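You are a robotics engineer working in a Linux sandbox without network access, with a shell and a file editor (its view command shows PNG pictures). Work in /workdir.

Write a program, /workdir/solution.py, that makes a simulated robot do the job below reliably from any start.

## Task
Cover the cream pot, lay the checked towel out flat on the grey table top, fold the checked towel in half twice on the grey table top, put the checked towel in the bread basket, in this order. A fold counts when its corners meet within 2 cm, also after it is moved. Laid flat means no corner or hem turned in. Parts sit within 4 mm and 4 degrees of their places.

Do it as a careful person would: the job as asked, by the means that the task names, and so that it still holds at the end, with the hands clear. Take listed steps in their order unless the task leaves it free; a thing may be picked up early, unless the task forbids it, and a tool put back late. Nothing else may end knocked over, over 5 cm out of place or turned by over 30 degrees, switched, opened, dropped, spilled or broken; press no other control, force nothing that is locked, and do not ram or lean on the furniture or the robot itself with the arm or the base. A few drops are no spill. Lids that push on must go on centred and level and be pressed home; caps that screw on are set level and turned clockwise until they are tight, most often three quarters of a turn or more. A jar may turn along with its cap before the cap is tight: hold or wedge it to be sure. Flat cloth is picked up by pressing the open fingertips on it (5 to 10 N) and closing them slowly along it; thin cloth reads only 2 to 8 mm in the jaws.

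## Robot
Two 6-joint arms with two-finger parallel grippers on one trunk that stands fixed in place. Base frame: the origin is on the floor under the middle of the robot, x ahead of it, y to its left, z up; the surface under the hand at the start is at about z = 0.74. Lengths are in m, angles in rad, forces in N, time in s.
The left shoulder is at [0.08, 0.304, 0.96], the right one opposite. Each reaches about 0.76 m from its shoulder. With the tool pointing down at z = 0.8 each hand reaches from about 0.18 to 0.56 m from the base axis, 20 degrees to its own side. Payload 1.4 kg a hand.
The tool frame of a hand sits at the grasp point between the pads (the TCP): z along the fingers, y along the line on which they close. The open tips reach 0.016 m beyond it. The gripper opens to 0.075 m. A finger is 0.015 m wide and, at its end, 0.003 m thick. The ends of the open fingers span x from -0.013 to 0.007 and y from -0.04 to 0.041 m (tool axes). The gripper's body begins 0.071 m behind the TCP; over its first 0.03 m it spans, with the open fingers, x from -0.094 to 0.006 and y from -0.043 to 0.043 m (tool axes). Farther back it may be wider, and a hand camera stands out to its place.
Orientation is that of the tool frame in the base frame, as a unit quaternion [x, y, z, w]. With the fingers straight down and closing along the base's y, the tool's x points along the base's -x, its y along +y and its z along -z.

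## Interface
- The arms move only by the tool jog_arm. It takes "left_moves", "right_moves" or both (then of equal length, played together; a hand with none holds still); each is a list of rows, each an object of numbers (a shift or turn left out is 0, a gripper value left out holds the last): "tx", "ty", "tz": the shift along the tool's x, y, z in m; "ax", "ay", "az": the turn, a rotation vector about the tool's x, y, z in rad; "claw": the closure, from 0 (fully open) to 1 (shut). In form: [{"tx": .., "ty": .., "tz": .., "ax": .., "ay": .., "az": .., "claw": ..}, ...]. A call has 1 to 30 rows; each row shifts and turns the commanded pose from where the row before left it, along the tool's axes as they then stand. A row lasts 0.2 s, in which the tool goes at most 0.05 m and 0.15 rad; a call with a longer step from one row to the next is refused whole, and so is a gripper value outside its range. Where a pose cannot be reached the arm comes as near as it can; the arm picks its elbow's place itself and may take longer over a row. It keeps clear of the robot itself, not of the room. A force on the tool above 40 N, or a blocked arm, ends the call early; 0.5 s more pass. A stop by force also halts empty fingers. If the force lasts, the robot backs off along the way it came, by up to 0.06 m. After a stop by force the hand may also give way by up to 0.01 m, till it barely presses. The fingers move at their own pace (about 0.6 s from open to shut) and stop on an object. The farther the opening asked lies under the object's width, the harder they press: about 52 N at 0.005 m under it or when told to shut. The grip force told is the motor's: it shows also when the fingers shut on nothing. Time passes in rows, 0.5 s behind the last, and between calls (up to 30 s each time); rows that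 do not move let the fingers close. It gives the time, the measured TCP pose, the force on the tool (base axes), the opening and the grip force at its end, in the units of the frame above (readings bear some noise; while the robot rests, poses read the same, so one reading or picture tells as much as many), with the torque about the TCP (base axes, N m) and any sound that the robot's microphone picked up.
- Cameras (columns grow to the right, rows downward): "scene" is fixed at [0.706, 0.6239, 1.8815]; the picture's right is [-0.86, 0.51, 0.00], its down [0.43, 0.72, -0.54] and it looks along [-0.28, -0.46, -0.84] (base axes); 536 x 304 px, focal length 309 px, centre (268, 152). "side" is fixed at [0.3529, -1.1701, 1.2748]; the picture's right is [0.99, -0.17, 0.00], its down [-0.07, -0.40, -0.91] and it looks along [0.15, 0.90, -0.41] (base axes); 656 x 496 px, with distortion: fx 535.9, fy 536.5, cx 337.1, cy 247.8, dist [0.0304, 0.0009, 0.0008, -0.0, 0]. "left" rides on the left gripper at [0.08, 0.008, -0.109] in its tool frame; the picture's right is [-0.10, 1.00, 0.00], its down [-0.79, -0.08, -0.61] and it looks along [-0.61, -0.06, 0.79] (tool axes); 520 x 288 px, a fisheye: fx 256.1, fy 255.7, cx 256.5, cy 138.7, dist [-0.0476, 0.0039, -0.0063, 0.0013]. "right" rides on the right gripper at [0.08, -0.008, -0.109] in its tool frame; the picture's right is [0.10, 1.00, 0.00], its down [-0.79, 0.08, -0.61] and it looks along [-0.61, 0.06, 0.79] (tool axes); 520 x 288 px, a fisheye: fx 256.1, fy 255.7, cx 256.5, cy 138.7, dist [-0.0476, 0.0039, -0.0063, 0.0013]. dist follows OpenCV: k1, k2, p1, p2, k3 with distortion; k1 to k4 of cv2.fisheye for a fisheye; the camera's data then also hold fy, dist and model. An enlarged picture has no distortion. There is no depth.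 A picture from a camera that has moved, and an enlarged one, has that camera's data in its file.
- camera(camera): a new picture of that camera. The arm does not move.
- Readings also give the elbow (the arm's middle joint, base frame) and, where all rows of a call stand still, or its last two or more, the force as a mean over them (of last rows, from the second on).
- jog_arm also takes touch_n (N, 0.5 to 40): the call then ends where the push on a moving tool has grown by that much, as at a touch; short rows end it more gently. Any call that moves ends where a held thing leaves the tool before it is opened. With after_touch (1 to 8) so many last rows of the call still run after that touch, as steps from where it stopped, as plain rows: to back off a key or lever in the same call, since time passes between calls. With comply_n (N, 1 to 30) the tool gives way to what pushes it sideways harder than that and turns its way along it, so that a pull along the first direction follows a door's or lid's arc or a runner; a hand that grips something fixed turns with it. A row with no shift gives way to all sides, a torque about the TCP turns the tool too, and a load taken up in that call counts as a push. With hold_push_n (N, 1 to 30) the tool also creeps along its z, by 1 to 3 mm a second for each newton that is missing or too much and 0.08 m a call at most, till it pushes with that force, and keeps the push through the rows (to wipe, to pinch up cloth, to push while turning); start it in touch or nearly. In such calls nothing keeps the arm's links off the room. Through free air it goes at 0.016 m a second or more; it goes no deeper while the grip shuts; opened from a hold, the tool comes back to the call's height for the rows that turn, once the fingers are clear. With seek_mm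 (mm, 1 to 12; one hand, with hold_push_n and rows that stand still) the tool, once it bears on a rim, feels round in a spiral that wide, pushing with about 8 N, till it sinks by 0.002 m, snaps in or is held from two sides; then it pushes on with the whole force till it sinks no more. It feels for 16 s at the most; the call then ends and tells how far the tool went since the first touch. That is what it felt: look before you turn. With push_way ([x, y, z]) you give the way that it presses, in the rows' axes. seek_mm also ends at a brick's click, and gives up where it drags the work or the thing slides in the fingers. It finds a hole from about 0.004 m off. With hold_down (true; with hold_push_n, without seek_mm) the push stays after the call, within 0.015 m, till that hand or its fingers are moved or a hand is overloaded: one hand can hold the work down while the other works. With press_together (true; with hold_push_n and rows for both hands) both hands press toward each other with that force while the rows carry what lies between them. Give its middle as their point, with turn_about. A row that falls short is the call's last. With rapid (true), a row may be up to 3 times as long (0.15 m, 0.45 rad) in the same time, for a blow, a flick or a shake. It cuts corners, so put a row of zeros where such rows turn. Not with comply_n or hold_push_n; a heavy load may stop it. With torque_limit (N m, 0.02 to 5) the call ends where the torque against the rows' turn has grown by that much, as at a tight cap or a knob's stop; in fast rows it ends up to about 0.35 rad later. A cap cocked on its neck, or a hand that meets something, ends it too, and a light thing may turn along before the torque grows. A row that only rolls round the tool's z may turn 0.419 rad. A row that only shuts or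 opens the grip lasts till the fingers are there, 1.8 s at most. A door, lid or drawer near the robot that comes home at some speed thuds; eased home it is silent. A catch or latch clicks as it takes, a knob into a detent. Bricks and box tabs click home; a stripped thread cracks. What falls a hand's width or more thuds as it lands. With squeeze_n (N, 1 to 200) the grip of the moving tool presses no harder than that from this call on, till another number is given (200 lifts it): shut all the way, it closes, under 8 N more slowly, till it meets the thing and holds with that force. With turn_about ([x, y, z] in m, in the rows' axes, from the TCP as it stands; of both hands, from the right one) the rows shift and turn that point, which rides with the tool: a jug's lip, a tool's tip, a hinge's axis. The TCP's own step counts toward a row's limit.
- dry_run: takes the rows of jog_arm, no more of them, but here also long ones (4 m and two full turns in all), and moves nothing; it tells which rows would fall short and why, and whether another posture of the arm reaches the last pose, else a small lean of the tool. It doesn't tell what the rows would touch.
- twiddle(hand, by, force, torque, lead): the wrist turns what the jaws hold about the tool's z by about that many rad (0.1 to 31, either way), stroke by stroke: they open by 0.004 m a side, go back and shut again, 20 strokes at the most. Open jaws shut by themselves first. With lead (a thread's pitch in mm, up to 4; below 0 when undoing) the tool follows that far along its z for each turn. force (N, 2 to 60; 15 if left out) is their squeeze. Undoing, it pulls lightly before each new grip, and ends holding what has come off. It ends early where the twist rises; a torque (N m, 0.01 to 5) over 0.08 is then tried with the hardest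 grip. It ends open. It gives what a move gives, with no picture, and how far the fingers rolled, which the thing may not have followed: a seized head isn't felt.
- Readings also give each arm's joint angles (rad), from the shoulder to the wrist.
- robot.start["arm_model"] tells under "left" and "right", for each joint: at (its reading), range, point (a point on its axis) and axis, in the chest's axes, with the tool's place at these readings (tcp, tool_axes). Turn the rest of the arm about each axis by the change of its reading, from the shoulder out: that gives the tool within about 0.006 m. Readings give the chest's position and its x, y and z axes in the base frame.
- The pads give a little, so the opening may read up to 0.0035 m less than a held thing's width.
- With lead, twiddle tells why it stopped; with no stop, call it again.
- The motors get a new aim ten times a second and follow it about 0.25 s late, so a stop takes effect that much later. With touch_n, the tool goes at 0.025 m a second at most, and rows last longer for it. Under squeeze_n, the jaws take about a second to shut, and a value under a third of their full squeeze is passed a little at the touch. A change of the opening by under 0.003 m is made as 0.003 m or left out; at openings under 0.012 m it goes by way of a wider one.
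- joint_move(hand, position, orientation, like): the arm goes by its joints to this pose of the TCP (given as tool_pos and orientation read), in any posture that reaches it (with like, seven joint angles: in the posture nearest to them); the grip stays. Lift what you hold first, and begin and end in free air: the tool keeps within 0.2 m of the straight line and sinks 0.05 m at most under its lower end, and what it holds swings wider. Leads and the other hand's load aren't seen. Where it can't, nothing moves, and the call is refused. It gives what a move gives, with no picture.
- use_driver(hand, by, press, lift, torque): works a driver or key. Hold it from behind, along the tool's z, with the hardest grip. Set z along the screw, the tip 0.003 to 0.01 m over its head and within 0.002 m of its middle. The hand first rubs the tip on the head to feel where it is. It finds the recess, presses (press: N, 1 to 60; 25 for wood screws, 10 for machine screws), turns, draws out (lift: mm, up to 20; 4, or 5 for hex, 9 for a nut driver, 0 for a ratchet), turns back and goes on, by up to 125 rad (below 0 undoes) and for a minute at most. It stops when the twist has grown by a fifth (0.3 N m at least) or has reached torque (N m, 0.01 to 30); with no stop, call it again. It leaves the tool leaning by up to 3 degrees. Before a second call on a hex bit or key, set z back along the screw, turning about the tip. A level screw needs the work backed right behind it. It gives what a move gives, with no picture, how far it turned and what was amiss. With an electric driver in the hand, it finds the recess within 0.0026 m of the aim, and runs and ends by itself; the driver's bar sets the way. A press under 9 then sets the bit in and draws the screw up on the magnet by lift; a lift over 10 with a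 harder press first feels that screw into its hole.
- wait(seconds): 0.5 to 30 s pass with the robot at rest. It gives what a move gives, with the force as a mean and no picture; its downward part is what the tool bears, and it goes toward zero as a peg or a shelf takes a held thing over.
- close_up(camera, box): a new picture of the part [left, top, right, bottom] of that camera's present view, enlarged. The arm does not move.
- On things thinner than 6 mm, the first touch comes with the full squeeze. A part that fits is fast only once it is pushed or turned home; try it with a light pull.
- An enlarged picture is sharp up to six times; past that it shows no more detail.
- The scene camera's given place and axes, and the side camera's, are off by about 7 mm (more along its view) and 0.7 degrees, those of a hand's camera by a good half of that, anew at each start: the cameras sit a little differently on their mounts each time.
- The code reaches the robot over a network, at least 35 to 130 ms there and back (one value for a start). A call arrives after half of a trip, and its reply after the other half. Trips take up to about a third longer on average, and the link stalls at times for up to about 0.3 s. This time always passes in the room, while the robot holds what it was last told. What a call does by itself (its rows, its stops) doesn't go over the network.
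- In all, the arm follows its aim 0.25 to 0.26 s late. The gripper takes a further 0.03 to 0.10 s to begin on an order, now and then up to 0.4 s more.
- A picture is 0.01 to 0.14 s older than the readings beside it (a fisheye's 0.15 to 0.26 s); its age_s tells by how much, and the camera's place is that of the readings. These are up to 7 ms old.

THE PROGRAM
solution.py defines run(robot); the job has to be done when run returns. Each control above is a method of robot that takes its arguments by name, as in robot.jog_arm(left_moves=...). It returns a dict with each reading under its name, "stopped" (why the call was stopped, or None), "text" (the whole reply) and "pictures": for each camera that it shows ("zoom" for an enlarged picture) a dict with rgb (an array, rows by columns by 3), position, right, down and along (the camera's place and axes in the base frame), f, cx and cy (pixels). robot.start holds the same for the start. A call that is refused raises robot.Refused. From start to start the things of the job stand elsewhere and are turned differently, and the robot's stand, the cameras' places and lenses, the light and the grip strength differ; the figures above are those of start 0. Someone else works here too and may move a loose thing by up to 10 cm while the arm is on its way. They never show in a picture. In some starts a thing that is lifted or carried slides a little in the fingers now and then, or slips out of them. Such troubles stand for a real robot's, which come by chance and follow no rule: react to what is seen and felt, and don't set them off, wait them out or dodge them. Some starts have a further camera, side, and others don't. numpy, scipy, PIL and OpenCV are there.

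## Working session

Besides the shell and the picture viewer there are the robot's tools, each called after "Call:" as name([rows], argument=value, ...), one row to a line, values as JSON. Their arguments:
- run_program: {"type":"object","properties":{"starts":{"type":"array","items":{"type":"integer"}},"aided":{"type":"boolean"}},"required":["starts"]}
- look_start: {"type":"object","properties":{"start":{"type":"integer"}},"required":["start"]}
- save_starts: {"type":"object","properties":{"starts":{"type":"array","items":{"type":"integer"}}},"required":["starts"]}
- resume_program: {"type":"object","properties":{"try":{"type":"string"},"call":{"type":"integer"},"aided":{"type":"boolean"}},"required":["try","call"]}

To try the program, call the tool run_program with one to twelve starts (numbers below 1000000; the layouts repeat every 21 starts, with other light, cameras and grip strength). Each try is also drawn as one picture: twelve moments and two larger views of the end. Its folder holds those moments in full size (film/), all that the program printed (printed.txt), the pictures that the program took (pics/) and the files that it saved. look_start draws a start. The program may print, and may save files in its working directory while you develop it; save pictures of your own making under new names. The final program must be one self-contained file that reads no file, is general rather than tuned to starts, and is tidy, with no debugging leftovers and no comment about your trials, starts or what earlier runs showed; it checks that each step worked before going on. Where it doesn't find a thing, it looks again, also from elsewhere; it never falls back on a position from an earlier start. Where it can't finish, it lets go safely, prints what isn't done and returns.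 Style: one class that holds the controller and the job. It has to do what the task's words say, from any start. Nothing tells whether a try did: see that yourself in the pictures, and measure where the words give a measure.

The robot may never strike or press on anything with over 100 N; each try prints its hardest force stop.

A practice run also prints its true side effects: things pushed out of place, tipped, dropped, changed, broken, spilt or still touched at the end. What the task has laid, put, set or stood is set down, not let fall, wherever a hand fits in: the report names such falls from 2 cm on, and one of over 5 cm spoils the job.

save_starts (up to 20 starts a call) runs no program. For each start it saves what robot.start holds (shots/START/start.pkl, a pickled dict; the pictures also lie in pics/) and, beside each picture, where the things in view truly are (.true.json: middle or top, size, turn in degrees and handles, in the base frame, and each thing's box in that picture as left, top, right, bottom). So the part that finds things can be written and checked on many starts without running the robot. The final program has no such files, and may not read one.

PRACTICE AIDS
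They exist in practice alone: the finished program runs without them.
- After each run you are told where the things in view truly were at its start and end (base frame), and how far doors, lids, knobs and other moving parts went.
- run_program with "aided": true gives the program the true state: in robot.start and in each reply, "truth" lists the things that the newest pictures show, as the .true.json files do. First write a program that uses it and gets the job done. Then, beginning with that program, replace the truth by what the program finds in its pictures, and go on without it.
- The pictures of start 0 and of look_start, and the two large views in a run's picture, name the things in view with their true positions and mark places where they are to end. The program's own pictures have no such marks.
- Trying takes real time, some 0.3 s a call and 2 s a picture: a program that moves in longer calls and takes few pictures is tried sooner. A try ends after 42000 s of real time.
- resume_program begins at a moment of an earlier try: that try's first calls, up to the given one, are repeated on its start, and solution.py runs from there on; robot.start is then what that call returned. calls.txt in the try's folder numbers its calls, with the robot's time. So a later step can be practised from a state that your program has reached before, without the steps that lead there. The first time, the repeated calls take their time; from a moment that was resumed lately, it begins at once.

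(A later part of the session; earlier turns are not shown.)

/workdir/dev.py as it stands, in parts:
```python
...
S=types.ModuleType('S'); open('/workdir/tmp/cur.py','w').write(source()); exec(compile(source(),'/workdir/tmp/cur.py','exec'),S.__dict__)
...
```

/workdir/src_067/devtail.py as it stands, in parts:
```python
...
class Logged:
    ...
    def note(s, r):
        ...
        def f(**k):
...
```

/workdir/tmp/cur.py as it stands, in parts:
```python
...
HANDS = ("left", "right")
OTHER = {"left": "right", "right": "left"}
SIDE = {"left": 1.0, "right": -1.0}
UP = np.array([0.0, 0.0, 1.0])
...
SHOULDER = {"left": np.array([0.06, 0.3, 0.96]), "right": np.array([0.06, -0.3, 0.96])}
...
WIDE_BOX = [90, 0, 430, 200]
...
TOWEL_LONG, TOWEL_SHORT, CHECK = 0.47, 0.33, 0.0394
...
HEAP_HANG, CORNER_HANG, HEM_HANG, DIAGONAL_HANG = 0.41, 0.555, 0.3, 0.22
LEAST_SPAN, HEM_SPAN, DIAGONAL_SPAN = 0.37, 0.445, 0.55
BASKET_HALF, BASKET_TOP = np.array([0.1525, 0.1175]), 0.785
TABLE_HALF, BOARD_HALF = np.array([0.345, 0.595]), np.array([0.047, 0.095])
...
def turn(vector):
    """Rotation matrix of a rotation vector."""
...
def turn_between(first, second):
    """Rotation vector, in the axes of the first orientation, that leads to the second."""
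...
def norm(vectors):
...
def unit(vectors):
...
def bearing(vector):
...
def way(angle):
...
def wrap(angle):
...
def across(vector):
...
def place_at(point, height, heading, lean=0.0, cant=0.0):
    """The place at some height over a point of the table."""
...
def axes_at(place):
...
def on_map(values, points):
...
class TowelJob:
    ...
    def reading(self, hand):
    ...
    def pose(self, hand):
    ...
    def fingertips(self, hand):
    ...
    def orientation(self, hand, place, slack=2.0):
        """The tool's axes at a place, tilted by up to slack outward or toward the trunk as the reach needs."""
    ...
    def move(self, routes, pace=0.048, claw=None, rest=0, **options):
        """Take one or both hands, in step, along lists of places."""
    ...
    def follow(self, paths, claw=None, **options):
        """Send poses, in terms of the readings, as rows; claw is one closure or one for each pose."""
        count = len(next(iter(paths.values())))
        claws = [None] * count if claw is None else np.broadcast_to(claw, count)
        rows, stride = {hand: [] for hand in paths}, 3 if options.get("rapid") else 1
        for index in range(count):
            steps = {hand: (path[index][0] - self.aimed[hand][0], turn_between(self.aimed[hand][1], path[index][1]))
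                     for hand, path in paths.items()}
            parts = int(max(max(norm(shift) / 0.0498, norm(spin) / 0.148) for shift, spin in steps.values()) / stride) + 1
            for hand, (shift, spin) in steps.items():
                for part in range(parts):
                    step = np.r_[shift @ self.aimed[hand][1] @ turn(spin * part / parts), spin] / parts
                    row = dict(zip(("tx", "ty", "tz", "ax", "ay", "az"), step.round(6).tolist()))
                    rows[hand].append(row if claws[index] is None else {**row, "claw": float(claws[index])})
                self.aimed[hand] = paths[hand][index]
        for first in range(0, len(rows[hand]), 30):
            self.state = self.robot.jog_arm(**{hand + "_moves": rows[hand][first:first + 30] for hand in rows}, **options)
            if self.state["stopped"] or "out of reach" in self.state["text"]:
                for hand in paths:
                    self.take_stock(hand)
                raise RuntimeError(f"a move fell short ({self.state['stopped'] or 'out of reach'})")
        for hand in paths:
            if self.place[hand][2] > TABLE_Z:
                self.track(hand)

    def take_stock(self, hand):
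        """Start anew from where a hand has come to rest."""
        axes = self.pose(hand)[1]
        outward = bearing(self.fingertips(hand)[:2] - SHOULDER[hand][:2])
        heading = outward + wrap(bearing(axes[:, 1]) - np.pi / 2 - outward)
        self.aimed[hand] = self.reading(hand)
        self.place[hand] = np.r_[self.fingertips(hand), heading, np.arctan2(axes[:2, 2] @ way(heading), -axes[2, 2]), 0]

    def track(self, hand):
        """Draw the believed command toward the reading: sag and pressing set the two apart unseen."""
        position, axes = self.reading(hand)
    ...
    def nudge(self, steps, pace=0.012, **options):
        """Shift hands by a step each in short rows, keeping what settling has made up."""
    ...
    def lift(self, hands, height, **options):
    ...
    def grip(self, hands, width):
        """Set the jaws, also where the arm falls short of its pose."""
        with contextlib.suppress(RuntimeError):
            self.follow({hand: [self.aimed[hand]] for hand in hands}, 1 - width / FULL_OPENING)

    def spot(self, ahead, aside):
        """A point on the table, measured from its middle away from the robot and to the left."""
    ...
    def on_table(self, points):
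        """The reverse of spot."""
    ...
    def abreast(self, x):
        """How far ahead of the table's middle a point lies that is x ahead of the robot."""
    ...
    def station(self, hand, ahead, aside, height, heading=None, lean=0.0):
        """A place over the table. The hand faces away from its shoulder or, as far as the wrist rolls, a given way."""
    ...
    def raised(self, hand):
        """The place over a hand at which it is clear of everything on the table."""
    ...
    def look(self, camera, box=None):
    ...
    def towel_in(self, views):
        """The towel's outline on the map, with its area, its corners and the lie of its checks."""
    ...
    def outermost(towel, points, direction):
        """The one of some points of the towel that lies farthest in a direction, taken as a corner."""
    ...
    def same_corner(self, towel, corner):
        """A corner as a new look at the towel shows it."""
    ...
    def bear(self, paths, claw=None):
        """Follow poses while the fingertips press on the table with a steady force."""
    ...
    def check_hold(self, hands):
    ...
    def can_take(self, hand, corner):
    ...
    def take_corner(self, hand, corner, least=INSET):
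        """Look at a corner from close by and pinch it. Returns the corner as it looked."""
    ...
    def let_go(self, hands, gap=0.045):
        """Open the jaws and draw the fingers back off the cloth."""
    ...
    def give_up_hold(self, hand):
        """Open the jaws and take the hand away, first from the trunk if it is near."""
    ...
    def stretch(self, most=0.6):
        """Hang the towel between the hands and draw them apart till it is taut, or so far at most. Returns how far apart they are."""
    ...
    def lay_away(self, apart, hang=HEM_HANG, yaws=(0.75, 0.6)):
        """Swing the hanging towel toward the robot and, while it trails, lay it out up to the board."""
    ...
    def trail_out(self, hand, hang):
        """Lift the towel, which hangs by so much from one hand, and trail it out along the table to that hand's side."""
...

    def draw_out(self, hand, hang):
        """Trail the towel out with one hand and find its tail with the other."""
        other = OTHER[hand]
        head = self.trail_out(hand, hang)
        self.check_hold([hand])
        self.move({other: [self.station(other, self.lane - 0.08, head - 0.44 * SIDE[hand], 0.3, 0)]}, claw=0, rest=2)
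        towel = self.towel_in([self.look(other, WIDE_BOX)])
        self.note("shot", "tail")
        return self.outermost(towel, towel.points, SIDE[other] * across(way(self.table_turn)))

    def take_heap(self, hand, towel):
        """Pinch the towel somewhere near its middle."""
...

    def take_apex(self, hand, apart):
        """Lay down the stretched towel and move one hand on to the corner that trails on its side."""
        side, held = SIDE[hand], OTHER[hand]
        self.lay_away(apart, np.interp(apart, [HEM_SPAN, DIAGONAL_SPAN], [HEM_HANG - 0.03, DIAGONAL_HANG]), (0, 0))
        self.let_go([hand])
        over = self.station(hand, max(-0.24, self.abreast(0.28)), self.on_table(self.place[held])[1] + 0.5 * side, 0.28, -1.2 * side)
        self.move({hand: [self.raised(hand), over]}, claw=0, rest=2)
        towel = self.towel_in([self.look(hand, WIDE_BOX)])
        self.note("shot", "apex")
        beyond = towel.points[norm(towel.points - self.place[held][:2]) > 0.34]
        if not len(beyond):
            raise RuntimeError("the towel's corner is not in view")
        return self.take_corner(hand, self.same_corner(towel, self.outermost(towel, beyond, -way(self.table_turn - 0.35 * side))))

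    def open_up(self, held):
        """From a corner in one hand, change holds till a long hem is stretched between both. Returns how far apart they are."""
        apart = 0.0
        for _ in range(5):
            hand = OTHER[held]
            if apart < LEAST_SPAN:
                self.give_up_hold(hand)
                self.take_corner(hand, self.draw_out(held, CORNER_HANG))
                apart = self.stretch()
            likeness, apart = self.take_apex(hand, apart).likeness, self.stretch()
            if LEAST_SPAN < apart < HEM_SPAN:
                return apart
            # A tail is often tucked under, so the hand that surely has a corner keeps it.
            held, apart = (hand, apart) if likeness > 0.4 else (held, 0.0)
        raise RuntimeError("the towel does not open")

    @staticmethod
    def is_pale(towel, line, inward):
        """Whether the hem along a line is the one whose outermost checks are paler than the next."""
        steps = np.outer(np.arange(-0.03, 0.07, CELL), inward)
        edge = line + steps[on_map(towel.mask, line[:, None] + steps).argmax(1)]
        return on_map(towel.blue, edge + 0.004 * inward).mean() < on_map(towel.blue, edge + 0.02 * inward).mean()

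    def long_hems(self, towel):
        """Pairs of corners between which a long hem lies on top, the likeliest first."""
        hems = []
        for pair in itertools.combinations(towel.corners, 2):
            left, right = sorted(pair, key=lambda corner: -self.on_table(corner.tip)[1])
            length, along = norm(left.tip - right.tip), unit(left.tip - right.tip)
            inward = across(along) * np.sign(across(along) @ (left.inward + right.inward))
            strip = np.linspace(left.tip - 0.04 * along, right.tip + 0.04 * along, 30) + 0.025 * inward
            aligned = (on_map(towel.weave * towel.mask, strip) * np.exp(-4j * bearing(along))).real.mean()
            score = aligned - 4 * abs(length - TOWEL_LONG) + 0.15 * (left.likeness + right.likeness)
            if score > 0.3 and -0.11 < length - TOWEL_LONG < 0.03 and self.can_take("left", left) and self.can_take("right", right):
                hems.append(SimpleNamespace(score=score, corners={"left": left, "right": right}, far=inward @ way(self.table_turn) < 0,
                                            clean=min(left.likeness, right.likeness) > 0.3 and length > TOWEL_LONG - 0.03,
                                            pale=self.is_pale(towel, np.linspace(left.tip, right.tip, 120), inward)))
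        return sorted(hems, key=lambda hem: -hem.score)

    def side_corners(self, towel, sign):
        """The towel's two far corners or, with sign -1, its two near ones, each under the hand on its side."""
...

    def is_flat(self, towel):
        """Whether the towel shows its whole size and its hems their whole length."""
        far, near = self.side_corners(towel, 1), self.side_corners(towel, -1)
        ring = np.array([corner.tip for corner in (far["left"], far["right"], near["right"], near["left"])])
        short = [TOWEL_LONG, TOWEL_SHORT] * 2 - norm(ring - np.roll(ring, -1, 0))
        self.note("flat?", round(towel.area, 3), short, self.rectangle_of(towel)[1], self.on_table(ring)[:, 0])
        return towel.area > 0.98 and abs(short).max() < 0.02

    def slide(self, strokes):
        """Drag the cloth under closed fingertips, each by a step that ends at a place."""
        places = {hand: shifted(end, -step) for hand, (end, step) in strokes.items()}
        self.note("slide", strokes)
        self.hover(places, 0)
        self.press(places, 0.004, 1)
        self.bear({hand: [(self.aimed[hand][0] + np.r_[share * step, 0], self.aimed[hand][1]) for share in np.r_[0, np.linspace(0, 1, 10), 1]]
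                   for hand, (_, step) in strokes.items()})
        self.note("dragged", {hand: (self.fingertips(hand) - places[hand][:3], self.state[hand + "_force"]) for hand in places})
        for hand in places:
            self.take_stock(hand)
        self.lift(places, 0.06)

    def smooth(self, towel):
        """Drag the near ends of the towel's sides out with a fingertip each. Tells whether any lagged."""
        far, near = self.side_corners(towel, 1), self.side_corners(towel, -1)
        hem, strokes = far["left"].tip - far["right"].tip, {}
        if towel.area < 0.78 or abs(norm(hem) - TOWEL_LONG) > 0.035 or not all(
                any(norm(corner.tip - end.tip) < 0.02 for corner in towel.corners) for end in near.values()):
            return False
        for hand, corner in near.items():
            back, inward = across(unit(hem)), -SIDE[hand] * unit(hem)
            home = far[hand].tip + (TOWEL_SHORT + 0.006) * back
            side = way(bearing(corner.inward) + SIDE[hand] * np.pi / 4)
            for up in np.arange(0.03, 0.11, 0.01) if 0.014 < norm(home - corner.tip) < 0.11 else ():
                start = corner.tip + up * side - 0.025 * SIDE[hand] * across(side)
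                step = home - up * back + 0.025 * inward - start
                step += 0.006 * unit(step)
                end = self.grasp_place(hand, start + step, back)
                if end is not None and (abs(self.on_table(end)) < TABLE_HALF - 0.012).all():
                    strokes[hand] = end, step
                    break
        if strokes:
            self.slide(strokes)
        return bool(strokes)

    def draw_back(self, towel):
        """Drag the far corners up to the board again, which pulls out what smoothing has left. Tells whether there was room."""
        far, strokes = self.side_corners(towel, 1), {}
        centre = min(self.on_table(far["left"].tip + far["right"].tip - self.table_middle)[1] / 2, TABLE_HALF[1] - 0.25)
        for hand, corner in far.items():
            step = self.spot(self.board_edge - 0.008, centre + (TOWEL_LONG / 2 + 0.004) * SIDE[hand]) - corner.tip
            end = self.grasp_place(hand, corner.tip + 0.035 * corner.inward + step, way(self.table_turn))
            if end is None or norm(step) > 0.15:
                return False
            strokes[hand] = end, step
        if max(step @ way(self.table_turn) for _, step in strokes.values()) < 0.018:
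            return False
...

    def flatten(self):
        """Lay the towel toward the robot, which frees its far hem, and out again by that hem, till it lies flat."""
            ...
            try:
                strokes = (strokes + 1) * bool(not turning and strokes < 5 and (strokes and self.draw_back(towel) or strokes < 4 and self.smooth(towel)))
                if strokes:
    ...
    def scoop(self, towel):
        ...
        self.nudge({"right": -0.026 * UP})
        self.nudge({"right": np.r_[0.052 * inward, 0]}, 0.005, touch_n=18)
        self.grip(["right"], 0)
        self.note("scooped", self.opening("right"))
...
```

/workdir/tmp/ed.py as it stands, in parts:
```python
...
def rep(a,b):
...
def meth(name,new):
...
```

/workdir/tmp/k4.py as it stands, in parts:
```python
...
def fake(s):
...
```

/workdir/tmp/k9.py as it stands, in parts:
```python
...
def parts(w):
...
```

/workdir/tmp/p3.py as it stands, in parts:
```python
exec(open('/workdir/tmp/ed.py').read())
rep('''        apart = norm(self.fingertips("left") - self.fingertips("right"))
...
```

```bash
cd /workdir; cat > tmp/fix68.py <<'EOF'
exec(open('/workdir/tmp/ed.py').read())
rep("LEAST_SPAN, HEM_SPAN, DIAGONAL_SPAN = 0.37, 0.445, 0.55","LEAST_SPAN, HEM_SPAN, WIDEST_HEM, DIAGONAL_SPAN = 0.37, 0.445, 0.465, 0.55")
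meth('take_stock','''
    def take_stock(self, hand):
        """Start anew from where a hand has come to rest."""
        axes = self.pose(hand)[1]
        tilt = unit(np.cross(-UP, axes[:, 2])) * np.arccos(np.clip(-axes[2, 2], -1, 1))
        outward = bearing(self.fingertips(hand)[:2] - SHOULDER[hand][:2])
        heading = outward + wrap(bearing(-turn(-tilt) @ axes[:, 0]) - outward)
        self.aimed[hand] = self.reading(hand)
        self.place[hand] = np.r_[self.fingertips(hand), heading, -tilt[:2] @ across(way(heading)), tilt[:2] @ way(heading)]
''')
meth('draw_out','''
    def draw_out(self, hand, hang):
        """Trail the towel out with one hand and find its tail with the other."""
        other = OTHER[hand]
        head = self.trail_out(hand, hang)
        self.check_hold([hand])
        self.move({other: [self.station(other, self.lane - 0.08, head - 0.44 * SIDE[hand], 0.3, 0)]}, claw=0, rest=2)
        towel = self.towel_in([self.look(other, WIDE_BOX)])
        self.note("shot", "tail")
        return self.outermost(towel, towel.points, SIDE[other] * across(way(self.table_turn)))
''')
meth('take_apex','''
    def free_hand(self, hand):
        """Let go of the laid towel with one hand and look at it from that side."""
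        side = SIDE[hand]
        self.let_go([hand])
        aside = self.on_table(self.place[OTHER[hand]])[1] + 0.5 * side
        self.move({hand: [self.raised(hand), self.station(hand, max(-0.24, self.abreast(0.28)), aside, 0.28, -1.2 * side)]}, claw=0, rest=2)
        towel = self.towel_in([self.look(hand, WIDE_BOX)])
        self.note("shot", "apex")
        return towel

    def lies_under(self, towel, hand, ends):
        """Whether, of a towel folded along its diagonal, the half whose corner trails on a hand's side is the lower one."""
        along = unit(ends[OTHER[hand]] - ends[hand])
        steps = np.array(list(itertools.product(np.linspace(-0.02, 0.08, 13), np.linspace(0.03, 0.1, 8))))
        overlap = (ends["left"] + ends["right"]) / 2 + steps @ np.array([along, -way(self.table_turn)])
        shown = on_map(towel.mask, overlap)
        weave = (on_map(towel.weave, overlap) * shown).sum() / max(shown.sum(), 1) * np.exp(-4j * bearing(along))
        self.note("overlap", round(weave.real, 2), round(SIDE[hand] * weave.imag, 2))
        return weave.real < -0.3 and SIDE[hand] * weave.imag < 0.3

    def take_apex(self, hand, apart):
        """Lay down the stretched towel and move one hand on to the corner that trails on its side. Returns that hand and the corner."""
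        self.lay_away(apart, np.interp(apart, [HEM_SPAN, DIAGONAL_SPAN], [HEM_HANG - 0.03, DIAGONAL_HANG]), (0, 0))
        ends = {hand: self.fingertips(hand)[:2] for hand in HANDS}
        towel = self.free_hand(hand)
        if apart > DIAGONAL_SPAN - 0.02 and self.lies_under(towel, hand, ends):
            # Lifting the lower half would twist the towel, so the hands swap their parts.
            near = towel.points[norm(towel.points - ends[hand]).argsort()[:1500]]
            self.take_corner(hand, self.same_corner(towel, self.outermost(towel, near, ends[hand] - ends[OTHER[hand]])))
            self.lift([hand], -0.02)
            hand = OTHER[hand]
            towel = self.free_hand(hand)
        distances = norm(towel.points - ends[OTHER[hand]])
        beyond = towel.points[distances > min(0.34, distances.max() - 0.08)]
        return hand, self.take_corner(hand, self.same_corner(towel, self.outermost(towel, beyond, -way(self.table_turn - 0.35 * SIDE[hand]))))
''')
meth('open_up','''
    def open_up(self, held):
        """From a corner in one hand, change holds till a long hem is stretched between both. Returns how far apart they are."""
        apart = 0.0
        for _ in range(6):
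            hand = OTHER[held]
            if apart < LEAST_SPAN:
                self.give_up_hold(hand)
                self.take_corner(hand, self.draw_out(held, CORNER_HANG))
                apart = self.stretch()
            if apart < LEAST_SPAN:
                # A towel that hangs so short is held by several layers.
                held = hand
                continue
            hand, corner = self.take_apex(hand, apart)
            apart = self.stretch()
            if LEAST_SPAN < apart < WIDEST_HEM:
                return apart
            # A tail is often tucked under, so the hand that surely has a corner keeps it.
            held, apart = (hand, apart) if corner.likeness > 0.4 else (OTHER[hand], 0.0)
        raise RuntimeError("the towel does not open")
''')
EOF
python3 tmp/fix68.py; sed -n 1,200p tmp/p4.py; sed -n 1,60p tmp/yy.py; grep -n "shot tail" -A6 runs/067_start166/out.txt | cut -c1-200 | sed -n 1,60p
```

```text
import sys; sys.path.insert(0,'.')
from dev import *
ims=[]; cols=int(sys.argv[2])
for a in sys.argv[3:]:
    s,ii=a.split(':'); J,V,L=any_job(f'{sys.argv[1]}_start{s}')
    for i in ii.split(','):
        try:
            t,C=towel_at(J,V,L,int(i)); ims.append(label(show_towel(t,pts=C),f'{s}:{i} a={t.area:.2f}'))
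        except RuntimeError as e: print(s,i,e)
mont(ims,'tmp/m.png',cols,1560//cols)
"""yy.py RUN_START COLS [from [to]]: all fixed-camera zooms and plain hand pictures"""
import sys; sys.path.insert(0,'.')
from dev import *
ims=[]; cols=int(sys.argv[2]); lo,hi=(list(map(int,sys.argv[3:]))+[0,9999][len(sys.argv)-3:])
for run in sys.argv[1].split(','):
  for i,(n,k,r) in enumerate(log(run)):
    if lo<=i<=hi and (n=='close_up' and k['camera'] not in S.HANDS or n=='camera' and k['camera'] in S.HANDS):
        im=r['pictures']['zoom' if n=='close_up' else k['camera']]['rgb'][...,::-1].copy()
        if n=='camera': im=im[:,70:450].copy()
        ims.append(label(im,str(i)))
mont(ims,'tmp/m.png',cols,1560//cols)
35:[84 127s 739r] shot tail
36-[85 127s 746r]  towel [[0.264, -0.009, 0.748], [0.375, 0.158, 0.743], [0.318, 0.29, 0.861], [0.477, 0.099, 0.741]] 0.3 0.877
37-[87 130s 780r] setting left
38-[87 130s 780r] left [0.358 0.301 0.768]
39-[92 142s 854r] corner right [ 0.264 -0.006] 0.66
40-[97 150s 895r] pinched {'right': 0.0027}
41:[102 163s 995r] shot tail
42-[103 163s 998r]  towel [[0.346, -0.295, 0.958], [0.368, -0.076, 0.741], [0.308, 0.092, 0.754], [0.392, -0.262, 0.741]] 0.31 0.958
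43-[105 167s 1017r] corner left [0.308 0.09 ] 0.67
44-[110 179s 1091r] pinched {'left': 0.0027}
45-[112 187s 1157r] stretched 0.582
46-[115 193s 1210r] setting left
47-[115 193s 1210r] left [0.502 0.387 0.773]
--
144:[360 560s 3993r] shot tail
145-[361 560s 3999r]  towel [[0.414, -0.206, 0.741], [0.488, -0.314, 0.741], [0.469, -0.272, 0.741], [0.433, -0.227, 0.744]] 0.12 0.854
146-[363 562s 4027r] setting right
147-[363 562s 4027r] right [ 0.356 -0.246  0.77 ]
148-[368 571s 4070r] corner left [ 0.406 -0.204] 0
149-[373 580s 4147r] pinched {'left': 0.0042}
150:[378 593s 4337r] shot tail
151-[379 593s 4343r]  towel [[0.307, 0.305, 0.791], [0.361, 0.344, 0.834], [0.346, 0.316, 0.825], [0.351, 0.323, 0.806]] 0.09 0.968
152-[379 593s 4344r] TROUBLE the towel lies out of reach
153-[380 593s 4353r]  towel [[0.307, 0.305, 0.791], [0.361, 0.344, 0.834], [0.346, 0.317, 0.825], [0.351, 0.323, 0.806]] 0.09 0.968
154-[386 609s 4527r] setting left
155-[386 609s 4527r] left [0.359 0.3   0.769]
156-[395 620s 4567r] laid
--
162:[409 650s 4829r] shot tail
163-[410 650s 4833r]  towel [[0.28, 0.314, 0.76], [0.351, 0.328, 0.795], [0.312, 0.308, 0.836], [0.318, 0.309, 0.813]] 0.11 0.863
164-[412 652s 4855r] setting left
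165-[412 652s 4855r] left [0.36  0.302 0.769]
166-[417 661s 4907r] corner right [0.37  0.162] -1.06
167-[422 673s 4999r] pinched {'right': 0.0068}
168:[427 685s 5142r] shot tail
169-[428 685s 5147r]  towel [[0.388, -0.279, 0.741], [0.412, -0.25, 0.751], [0.38, -0.264, 0.746], [0.43, -0.263, 0.741]] 0.08 0.955
170-[428 685s 5147r] TROUBLE the towel lies out of reach
171-[429 685s 5155r]  towel [[0.388, -0.279, 0.741], [0.412, -0.248, 0.751], [0.38, -0.261, 0.746], [0.43, -0.263, 0.741]] 0.08 0.955
172-[435 702s 5281r] setting right
173-[435 702s 5281r] right [ 0.359 -0.246  0.771]
174-[444 712s 5316r] laid
--
180:[457 739s 5575r] shot tail
181-[458 739s 5578r]  towel [[0.337, -0.186, 0.749], [0.374, -0.298, 0.815], [0.326, -0.297, 0.809], [0.407, -0.281, 0.761]] 0.09 0.884
182-[460 742s 5601r] setting right
183-[460 742s 5601r] right [ 0.358 -0.245  0.77 ]
184-[465 750s 5639r] corner left [ 0.324 -0.186] -0.6
185-[471 763s 5766r] pinched {'left': 0.0042}
186:[476 775s 5901r] shot tail
187-[477 775s 5907r]  towel [[0.349, 0.296, 0.955], [0.339, 0.303, 0.848], [0.389, 0.275, 0.877], [0.34, 0.295, 0.818]] 0.08 0.976
188-[477 775s 5908r] TROUBLE the towel lies out of reach
189-[478 775s 5918r]  towel [[0.349, 0.296, 0.955], [0.338, 0.3, 0.848], [0.388, 0.273, 0.877], [0.339, 0.292, 0.818]] 0.08 0.976
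190-[484 791s 6096r] setting left
191-[484 791s 6096r] left [0.36  0.299 0.769]
192-[493 802s 6136r] laid
--
198:[506 830s 6440r] shot tail
199-[507 830s 6446r]  towel [[0.343, 0.103, 0.744], [0.296, 0.337, 0.799], [0.35, 0.29, 0.795], [0.31, 0.333, 0.797]] 0.18 0.881
200-[509 833s 6477r] setting left
201-[509 833s 6477r] left [0.36  0.301 0.771]
```

```bash
cd /workdir; diff <(cat src_067/[0-9]*.py) <(cat src/[0-9]*.py) | grep -c '^[<>]'; grep -n "def lies_under\|def free_hand\|WIDEST_HEM" src/*.py; cat > tmp/fix68b.py <<'EOF'
exec(open('/workdir/tmp/ed.py').read())
rep("""        return sorted(hems, key=lambda hem: -hem.score)
""","""        far = self.side_corners(towel, 1)
        if not hems and towel.area > 0.6 and all(self.can_take(hand, far[hand]) for hand in HANDS):
            hems.append(SimpleNamespace(score=0, corners=far, far=True, clean=False, pale=True))
        return sorted(hems, key=lambda hem: -hem.score)
""")
rep("""    def is_flat(self, towel):""",'''    def at_edge(self, towel):
        """How many of the towel's corners lie at the table's near edge, where the trunk may hide a little of it."""
        return sum(self.on_table(corner.tip)[0] < 0.012 - TABLE_HALF[0] for corner in self.side_corners(towel, -1).values())

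    def is_flat(self, towel):''')
rep("return towel.area > 0.98 and abs(short).max() < 0.02","return towel.area > (0.955 if self.at_edge(towel) == 2 else 0.98) and abs(short).max() < 0.02")
rep("""        self.bear({hand: [(self.aimed[hand][0] + np.r_[share * step, 0], self.aimed[hand][1]) for share in np.r_[0, np.linspace(0, 1, 10), 1]]
                   for hand, (_, step) in strokes.items()})
""","""        goals = {hand: self.fingertips(hand)[:2] + step for hand, (_, step) in strokes.items()}
        # The pressing arm lags or runs ahead, so the second part of a stroke makes up for the first.
        for part in (0.6, 1):
            self.bear({hand: [(self.aimed[hand][0] + np.r_[share * part * (goal - self.fingertips(hand)[:2]), 0], self.aimed[hand][1])
                              for share in np.r_[0, np.linspace(0, 1, 6), 1]] for hand, goal in goals.items()})
""")
rep("                step += 0.006 * unit(step)\n","")
rep("self.spot(self.board_edge - 0.008, centre + (TOWEL_LONG","self.spot(self.board_edge - 0.003, centre + (TOWEL_LONG")
rep("for _, step in strokes.values()) < 0.018:","for _, step in strokes.values()) < 0.012:")
rep("""    def flatten(self):""",'''    def stroke(self, towel, strokes):
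        """Drag out what lags on a towel that has had so many strokes, if fingertips can do that. Tells whether they did."""
        if (strokes or towel.area > 0.85 and self.at_edge(towel)) and self.draw_back(towel):
            return True
        return strokes < 4 and self.smooth(towel)

    def flatten(self):''')
rep("strokes = (strokes + 1) * bool(not turning and strokes < 5 and (strokes and self.draw_back(towel) or strokes < 4 and self.smooth(towel)))",
    "strokes = (strokes + 1) * (not turning and strokes < 5 and self.stroke(towel, strokes))")
rep("""        self.nudge({"right": np.r_[0.052 * inward, 0]}, 0.005, touch_n=18)
""","""        with contextlib.suppress(RuntimeError):
            self.nudge({"right": np.r_[0.052 * inward, 0]}, 0.005, touch_n=22)
""")
EOF
python3 tmp/fix68b.py; OMP_NUM_THREADS=1 python3 tmp/k11.py; grep -h "dragged" runs/067_start147/out.txt | cut -c1-200 | head -8
```

```text
62
src/00_head.py:46:LEAST_SPAN, HEM_SPAN, WIDEST_HEM, DIAGONAL_SPAN = 0.37, 0.445, 0.465, 0.55
src/40_towel.py:242:    def free_hand(self, hand):
src/40_towel.py:252:    def lies_under(self, towel, hand, ends):
src/40_towel.py:293:            if LEAST_SPAN < apart < WIDEST_HEM:
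 0 [ 0.34 -0.36 -0.16] 0.08/ 0.07/0.42 0.10/ 0.10/0.31 0.00/-0.00/0.30 0.00/-0.00/0.40 0.00/-0.00/0.50 0.00/-0.00/0.40
 1 [ 0.45 -0.52 -0.24] 0.55/ 0.55/0.31 0.65/ 0.65/0.18 0.63/ 0.61/0.36 0.23/ 0.16/0.55 0.00/-0.00/0.50 0.00/-0.00/0.40
 2 [ 0.48 -0.5  -0.1 ] 0.58/ 0.57/0.28 0.70/ 0.69/0.13 0.70/ 0.69/0.33 0.32/ 0.24/0.60 0.00/-0.00/0.50 0.00/-0.00/0.40
 4 [ 0.4  -0.69  0.3 ] 0.15/ 0.10/0.28 0.48/ 0.31/-0.06 0.78/ 0.66/-0.11 0.72/ 0.72/0.35 0.28/ 0.25/0.60 0.03/ 0.02/0.41
 5 [ 0.44 -0.52  0.02] 0.33/ 0.32/0.31 0.55/ 0.52/0.11 0.60/ 0.60/0.25 0.30/ 0.25/0.55 0.00/-0.00/0.50 0.00/-0.00/0.40
 6 [ 0.44 -0.4   0.38] 0.10/ 0.10/0.37 0.33/ 0.31/0.18 0.43/ 0.42/0.25 0.15/ 0.13/0.47 0.00/-0.00/0.50 0.00/-0.00/0.40
 7 [ 0.45 -0.52  0.07] 0.32/ 0.31/0.29 0.55/ 0.52/0.09 0.65/ 0.65/0.22 0.38/ 0.32/0.56 0.00/-0.00/0.50 0.00/-0.00/0.40
 8 [ 0.4  -0.69 -0.1 ] 0.43/ 0.37/0.18 0.70/ 0.60/-0.07 0.88/ 0.86/0.06 0.65/ 0.59/0.55 0.03/ 0.02/0.52 0.00/-0.00/0.40
 9 [ 0.41 -0.42 -0.05] 0.25/ 0.25/0.39 0.38/ 0.37/0.25 0.35/ 0.34/0.35 0.00/-0.00/0.40 0.00/-0.00/0.50 0.00/-0.00/0.40
10 [ 0.44 -0.45  0.4 ] 0.08/ 0.07/0.37 0.35/ 0.31/0.13 0.50/ 0.49/0.19 0.28/ 0.25/0.49 0.00/-0.00/0.50 0.00/-0.00/0.40
11 [ 0.44 -0.56  0.23] 0.18/ 0.16/0.31 0.48/ 0.41/0.04 0.65/ 0.63/0.11 0.48/ 0.45/0.51 0.00/-0.00/0.50 0.00/-0.00/0.40
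12 [ 0.37 -0.44  0.14] 0.00/-0.00/0.40 0.18/ 0.17/0.26 0.25/ 0.25/0.30 0.00/-0.00/0.40 0.00/-0.00/0.50 0.00/-0.00/0.40
13 [ 0.39 -0.45 -0.1 ] 0.20/ 0.20/0.39 0.32/ 0.32/0.26 0.33/ 0.32/0.34 0.00/-0.00/0.40 0.00/-0.00/0.50 0.00/-0.00/0.40
14 [ 0.41 -0.32 -0.03] 0.30/ 0.29/0.44 0.35/ 0.35/0.32 0.22/ 0.21/0.38 0.00/-0.00/0.40 0.00/-0.00/0.50 0.00/-0.00/0.40
15 [ 0.3 -0.4  0. ] 0.00/-0.00/0.40 0.00/-0.00/0.30 0.00/-0.00/0.30 0.00/-0.00/0.40 0.00/-0.00/0.50 0.63/-0.00/-0.22
16 [ 0.44 -0.32 -0.35] 0.55/ 0.51/0.52 0.48/ 0.45/0.41 0.25/ 0.21/0.43 0.00/-0.00/0.40 0.00/-0.00/0.50 0.00/-0.00/0.40
17 [ 0.44 -0.59 -0.23] 0.55/ 0.54/0.25 0.73/ 0.70/0.08 0.75/ 0.75/0.28 0.40/ 0.31/0.62 0.00/-0.00/0.50 0.00/-0.00/0.40
18 [ 0.34 -0.51 -0.16] 0.08/ 0.07/0.39 0.25/ 0.25/0.24 0.30/ 0.30/0.31 0.00/-0.00/0.40 0.00/-0.00/0.50 0.00/-0.00/0.40
19 [ 0.38 -0.51  0.02] 0.08/ 0.07/0.38 0.30/ 0.29/0.20 0.40/ 0.40/0.27 0.10/ 0.09/0.45 0.00/-0.00/0.50 0.00/-0.00/0.40
20 [ 0.41 -0.45  0.05] 0.20/ 0.20/0.37 0.37/ 0.37/0.21 0.40/ 0.40/0.31 0.05/ 0.04/0.43 0.00/-0.00/0.50 0.00/-0.00/0.40
[239 375s 2324r] dragged {'left': (array([-0.061, -0.046,  0.003]), [2.6, 2.7, 10.4]), 'right': (array([-0.037, -0.004,  0.003]), [3.9, 2.7, 8.7])}
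[251 393s 2400r] dragged {'left': (array([ 0.002, -0.002, -0.007]), [-4.4, -1.9, 8.3]), 'right': (array([ 0.009,  0.001, -0.002]), [-4.3, -2.8, 8.1])}
[263 412s 2476r] dragged {'left': (array([-0.049,  0.004,  0.004]), [2.9, -0.9, 11.5]), 'right': (array([-0.024, -0.013,  0.004]), [3.8, 3.0, 9.8])}
[275 430s 2554r] dragged {'left': (array([ 0.046, -0.001, -0.007]), [-5.3, -1.5, 8.8]), 'right': (array([ 0.027,  0.005, -0.002]), [-3.5, -3.8, 5.7])}
[316 504s 3086r] dragged {'left': (array([-0.049, -0.013,  0.003]), [2.9, 0.3, 9.2]), 'right': (array([-0.08 ,  0.028,  0.003]), [4.3, 0.1, 8.8])}
[328 523s 3170r] dragged {'left': (array([-0.004, -0.002, -0.007]), [-1.5, -1.4, 7.5]), 'right': (array([ 0.069,  0.003, -0.003]), [-4.3, -2.8, 7.1])}
[340 541s 3249r] dragged {'left': (array([-0.04 , -0.017,  0.004]), [3.1, 1.8, 10.6])}
[352 558s 3333r] dragged {'left': (array([ 0.039,  0.001, -0.007]), [-4.8, -1.7, 8.6]), 'right': (array([ 0.001,  0.001, -0.002]), [0.6, 0.7, 9.0])}
```

```bash
cd /workdir; cat > tmp/k12.py <<'EOF'
import sys; sys.path.insert(0,'.'); sys.path.insert(0,'tmp')
from k4 import *
C=((0.12, 0.26, 0.12, 0.3, 0.4), (0.165, 0.12, 0.14, 0.1, 0.3), (0.165, 0, 0.15, -0.4, 0.3), (0.11, -0.06, 0.15, -1.1, 0.4),(0.02, -0.04, 0.11, -1.6, 0.5), (-0.07, 0, 0.03, -1.57, 0.4))
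lim,low=map(float,sys.argv[1:3])
for s in (1,2,4,5,7,8,10,11,16,17):
    J=fake(s); a=S.way(J.basket[2]); out=[]
    for ahead,aside,h,hd,c in C:
        p=S.place_at(J.basket[:2]+ahead*a+aside*S.across(a),h,J.basket[2]+hd,0,c)
        r=p[:2]-S.SHOULDER['right'][:2]; e=max(S.norm(r)-lim,0); p[:2]-=S.unit(r)*e; p[2]-=low*e
        o=J.orientation('right',p)
        out.append('none' if o is None else '%4.2f(%2d)'%(S.norm(S.turn_between(o,S.axes_at(p))),e*1000))
    print('%2d'%s,J.basket.round(2),' '.join(out))
EOF
for a in "0.6 0" "0.585 0.2"; do echo $a; OMP_NUM_THREADS=1 python3 tmp/k12.py $a; done; grep -h "FOLDED 0.2[789]" runs/06[1-7]*/out.txt | cut -c1-160; grep -H "in basket" runs/06[1-7]*/out.txt | cut -c1-100
```

```text
0.6 0
 1 [ 0.45 -0.52 -0.24] 0.55( 0) 0.65( 0) 0.60( 7) 0.23( 0) 0.00( 0) 0.00( 0)
 2 [ 0.48 -0.5  -0.1 ] 0.58( 0) 0.68( 6) 0.63(24) 0.32( 0) 0.00( 0) 0.00( 0)
 4 [ 0.4  -0.69  0.3 ] 0.15( 0) 0.48( 0) 0.75( 2) 0.65(20) 0.28( 0) 0.03( 0)
 5 [ 0.44 -0.52  0.02] 0.33( 0) 0.55( 0) 0.60( 0) 0.30( 0) 0.00( 0) 0.00( 0)
 7 [ 0.45 -0.52  0.07] 0.32( 0) 0.55( 0) 0.65( 0) 0.38( 0) 0.00( 0) 0.00( 0)
 8 [ 0.4  -0.69 -0.1 ] 0.43( 0) 0.70( 0) 0.70(42) 0.53(34) 0.03( 0) 0.00( 0)
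10 [ 0.44 -0.45  0.4 ] 0.08( 0) 0.35( 0) 0.50( 0) 0.28( 0) 0.00( 0) 0.00( 0)
11 [ 0.44 -0.56  0.23] 0.18( 0) 0.48( 0) 0.65( 0) 0.48( 0) 0.00( 0) 0.00( 0)
16 [ 0.44 -0.32 -0.35] 0.50( 9) 0.48( 0) 0.25( 0) 0.00( 0) 0.00( 0) 0.00( 0)
17 [ 0.44 -0.59 -0.23] 0.55( 0) 0.70( 4) 0.63(30) 0.40( 1) 0.00( 0) 0.00( 0)
0.585 0.2
 1 [ 0.45 -0.52 -0.24] 0.55( 0) 0.62(11) 0.55(22) 0.23( 0) 0.00( 0) 0.00( 0)
 2 [ 0.48 -0.5  -0.1 ] 0.58( 0) 0.63(21) 0.55(39) 0.30( 5) 0.00( 0) 0.00( 0)
 4 [ 0.4  -0.69  0.3 ] 0.15( 0) 0.48( 0) 0.70(17) 0.60(35) 0.28( 0) 0.03( 0)
 5 [ 0.44 -0.52  0.02] 0.33( 0) 0.55( 0) 0.60( 2) 0.30( 0) 0.00( 0) 0.00( 0)
 7 [ 0.45 -0.52  0.07] 0.32( 0) 0.55( 0) 0.60( 9) 0.38( 0) 0.00( 0) 0.00( 0)
 8 [ 0.4  -0.69 -0.1 ] 0.43( 0) 0.70( 1) 0.62(57) 0.45(49) 0.03( 0) 0.00( 0)
10 [ 0.44 -0.45  0.4 ] 0.08( 0) 0.35( 0) 0.50( 0) 0.28( 0) 0.00( 0) 0.00( 0)
11 [ 0.44 -0.56  0.23] 0.18( 0) 0.48( 0) 0.65( 0) 0.48( 0) 0.00( 0) 0.00( 0)
16 [ 0.44 -0.32 -0.35] 0.45(24) 0.48( 0) 0.25( 0) 0.00( 0) 0.00( 0) 0.00( 0)
17 [ 0.44 -0.59 -0.23] 0.55( 0) 0.65(19) 0.57(45) 0.33(16) 0.00( 0) 0.00( 0)
[405 650s 5179r] FOLDED 0.276 [ 9.9 16.6] WORST 13 GAP [[-10, -4, 0], [-1, 3, 6], [-11, -6, -7], [2, -1, 1]]
[415 651s 5786r] FOLDED 0.299 [24.8 22.8] WORST 18 GAP [[9, 3, -1], [6, -1, -13], [-3, -11, 0], [6, 15, 12]]
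[253 360s 2985r] FOLDED 0.271 [17.1 16.2] WORST 20 GAP [[6, 7, 5], [-17, 10, -6], [18, -3, -11], [5, 0, 22]]
[282 403s 3346r] FOLDED 0.279 [15.9 14.5] WORST 16 GAP [[8, 0, 3], [0, 5, -1], [-2, -12, 0], [10, 7, 4]]
[435 673s 6056r] FOLDED 0.273 [10.1 15.2] WORST 11 GAP [[-7, -6, 0], [-2, 4, 4], [-8, -8, -6], [3, -2, 2]]
[463 743s 6149r] FOLDED 0.275 [10.6 18.6] WORST 12 GAP [[-7, -8, -6], [-5, -1, 0], [-3, -8, -7], [1, 1, 1]]
[282 412s 3413r] FOLDED 0.282 [14.5 19.8] WORST 14 GAP [[7, 1, 4], [8, 11, -7], [-5, -6, 0], [4, -4, 11]]
[432 704s 6461r] FOLDED 0.273 [16.7 12.1] WORST 44 GAP [[3, 2, 1], [-36, 11, -6], [43, -11, -3], [-4, 2, 10]]
[461 750s 6799r] FOLDED 0.289 [22.1 20. ] WORST 46 GAP [[2, -1, 1], [10, 30, -6], [-18, -42, -1], [10, 11, 8]]
[251 369s 3068r] FOLDED 0.27 [16.  10.5] WORST 22 GAP [[2, 10, 0], [-10, 11, -6], [14, -8, -4], [-2, 7, 10]]
[280 413s 3385r] FOLDED 0.29 [19. 19.] WORST 21 GAP [[8, 2, 1], [5, 8, -4], [-3, -16, -4], [6, 10, 9]]
[334 511s 3770r] FOLDED 0.283 [19.1 18.6] WORST 122 GAP [[-9, -1, -2], [5, 113, 4], [-16, -121, -7], [2, 7, 1]]
[500 776s 5606r] FOLDED 0.278 [15.4 17. ] WORST 18 GAP [[-9, -5, 2], [-9, 2, 7], [-5, -13, -17], [5, 6, 12]]
[331 516s 3569r] FOLDED 0.276 [12.1 15.5] WORST 13 GAP [[-3, -8, -1], [-4, -1, 1], [-1, -11, -3], [2, 4, 1]]
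[295 463s 3181r] FOLDED 0.272 [15.1 13.7] WORST 16 GAP [[7, -11, -1], [-2, -11, -1], [12, -2, -4], [-3, 2, 4]]
[324 509s 3584r] FOLDED 0.285 [17.2 19.8] WORST 14 GAP [[-6, -6, 0], [-6, 2, 2], [-1, -14, -4], [1, 6, 2]]
[637 1010s 7211r] FOLDED 0.28 [10.8 20.9] WORST 15 GAP [[-10, -3, 1], [-4, 0, 9], [-10, -4, -14], [4, 1, 6]]
[324 494s 3554r] FOLDED 0.286 [21.7 17.7] WORST 21 GAP [[-10, -2, 0], [-2, 1, 6], [-13, -15, -5], [5, 12, -1]]
runs/061_start128/out.txt:[406 650s 5181r] in basket -0.017798800569407136
runs/061_start130/out.txt:[416 651s 5787r] in basket 0.007826115026416197
runs/061_start131/out.txt:[283 403s 3347r] in basket -0.014630474649397068
runs/061_start133/out.txt:[436 673s 6058r] in basket -0.012516699409920479
runs/061_start138/out.txt:[464 743s 6150r] in basket -0.014347612888386041
runs/061_start141/out.txt:[294 423s 3396r] in basket -0.006059174385885546
runs/061_start142/out.txt:[283 412s 3415r] in basket -0.013622155409777612
runs/061_start143/out.txt:[462 750s 6800r] in basket -0.017243957363374626
runs/061_start146/out.txt:[281 413s 3387r] in basket -0.0172980811640171
runs/067_start155/out.txt:[335 511s 3772r] in basket -0.0038125138074302234
runs/067_start156/out.txt:[501 776s 5607r] in basket -0.016708947123046658
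runs/067_start157/out.txt:[332 516s 3570r] in basket -0.01853058601051423
runs/067_start158/out.txt:[325 509s 3585r] in basket -0.017545229453104882
runs/067_start160/out.txt:[638 1010s 7212r] in basket -0.008103319055011549
runs/067_start166/out.txt:[325 494s 3555r] in basket -0.011507689171200236
```

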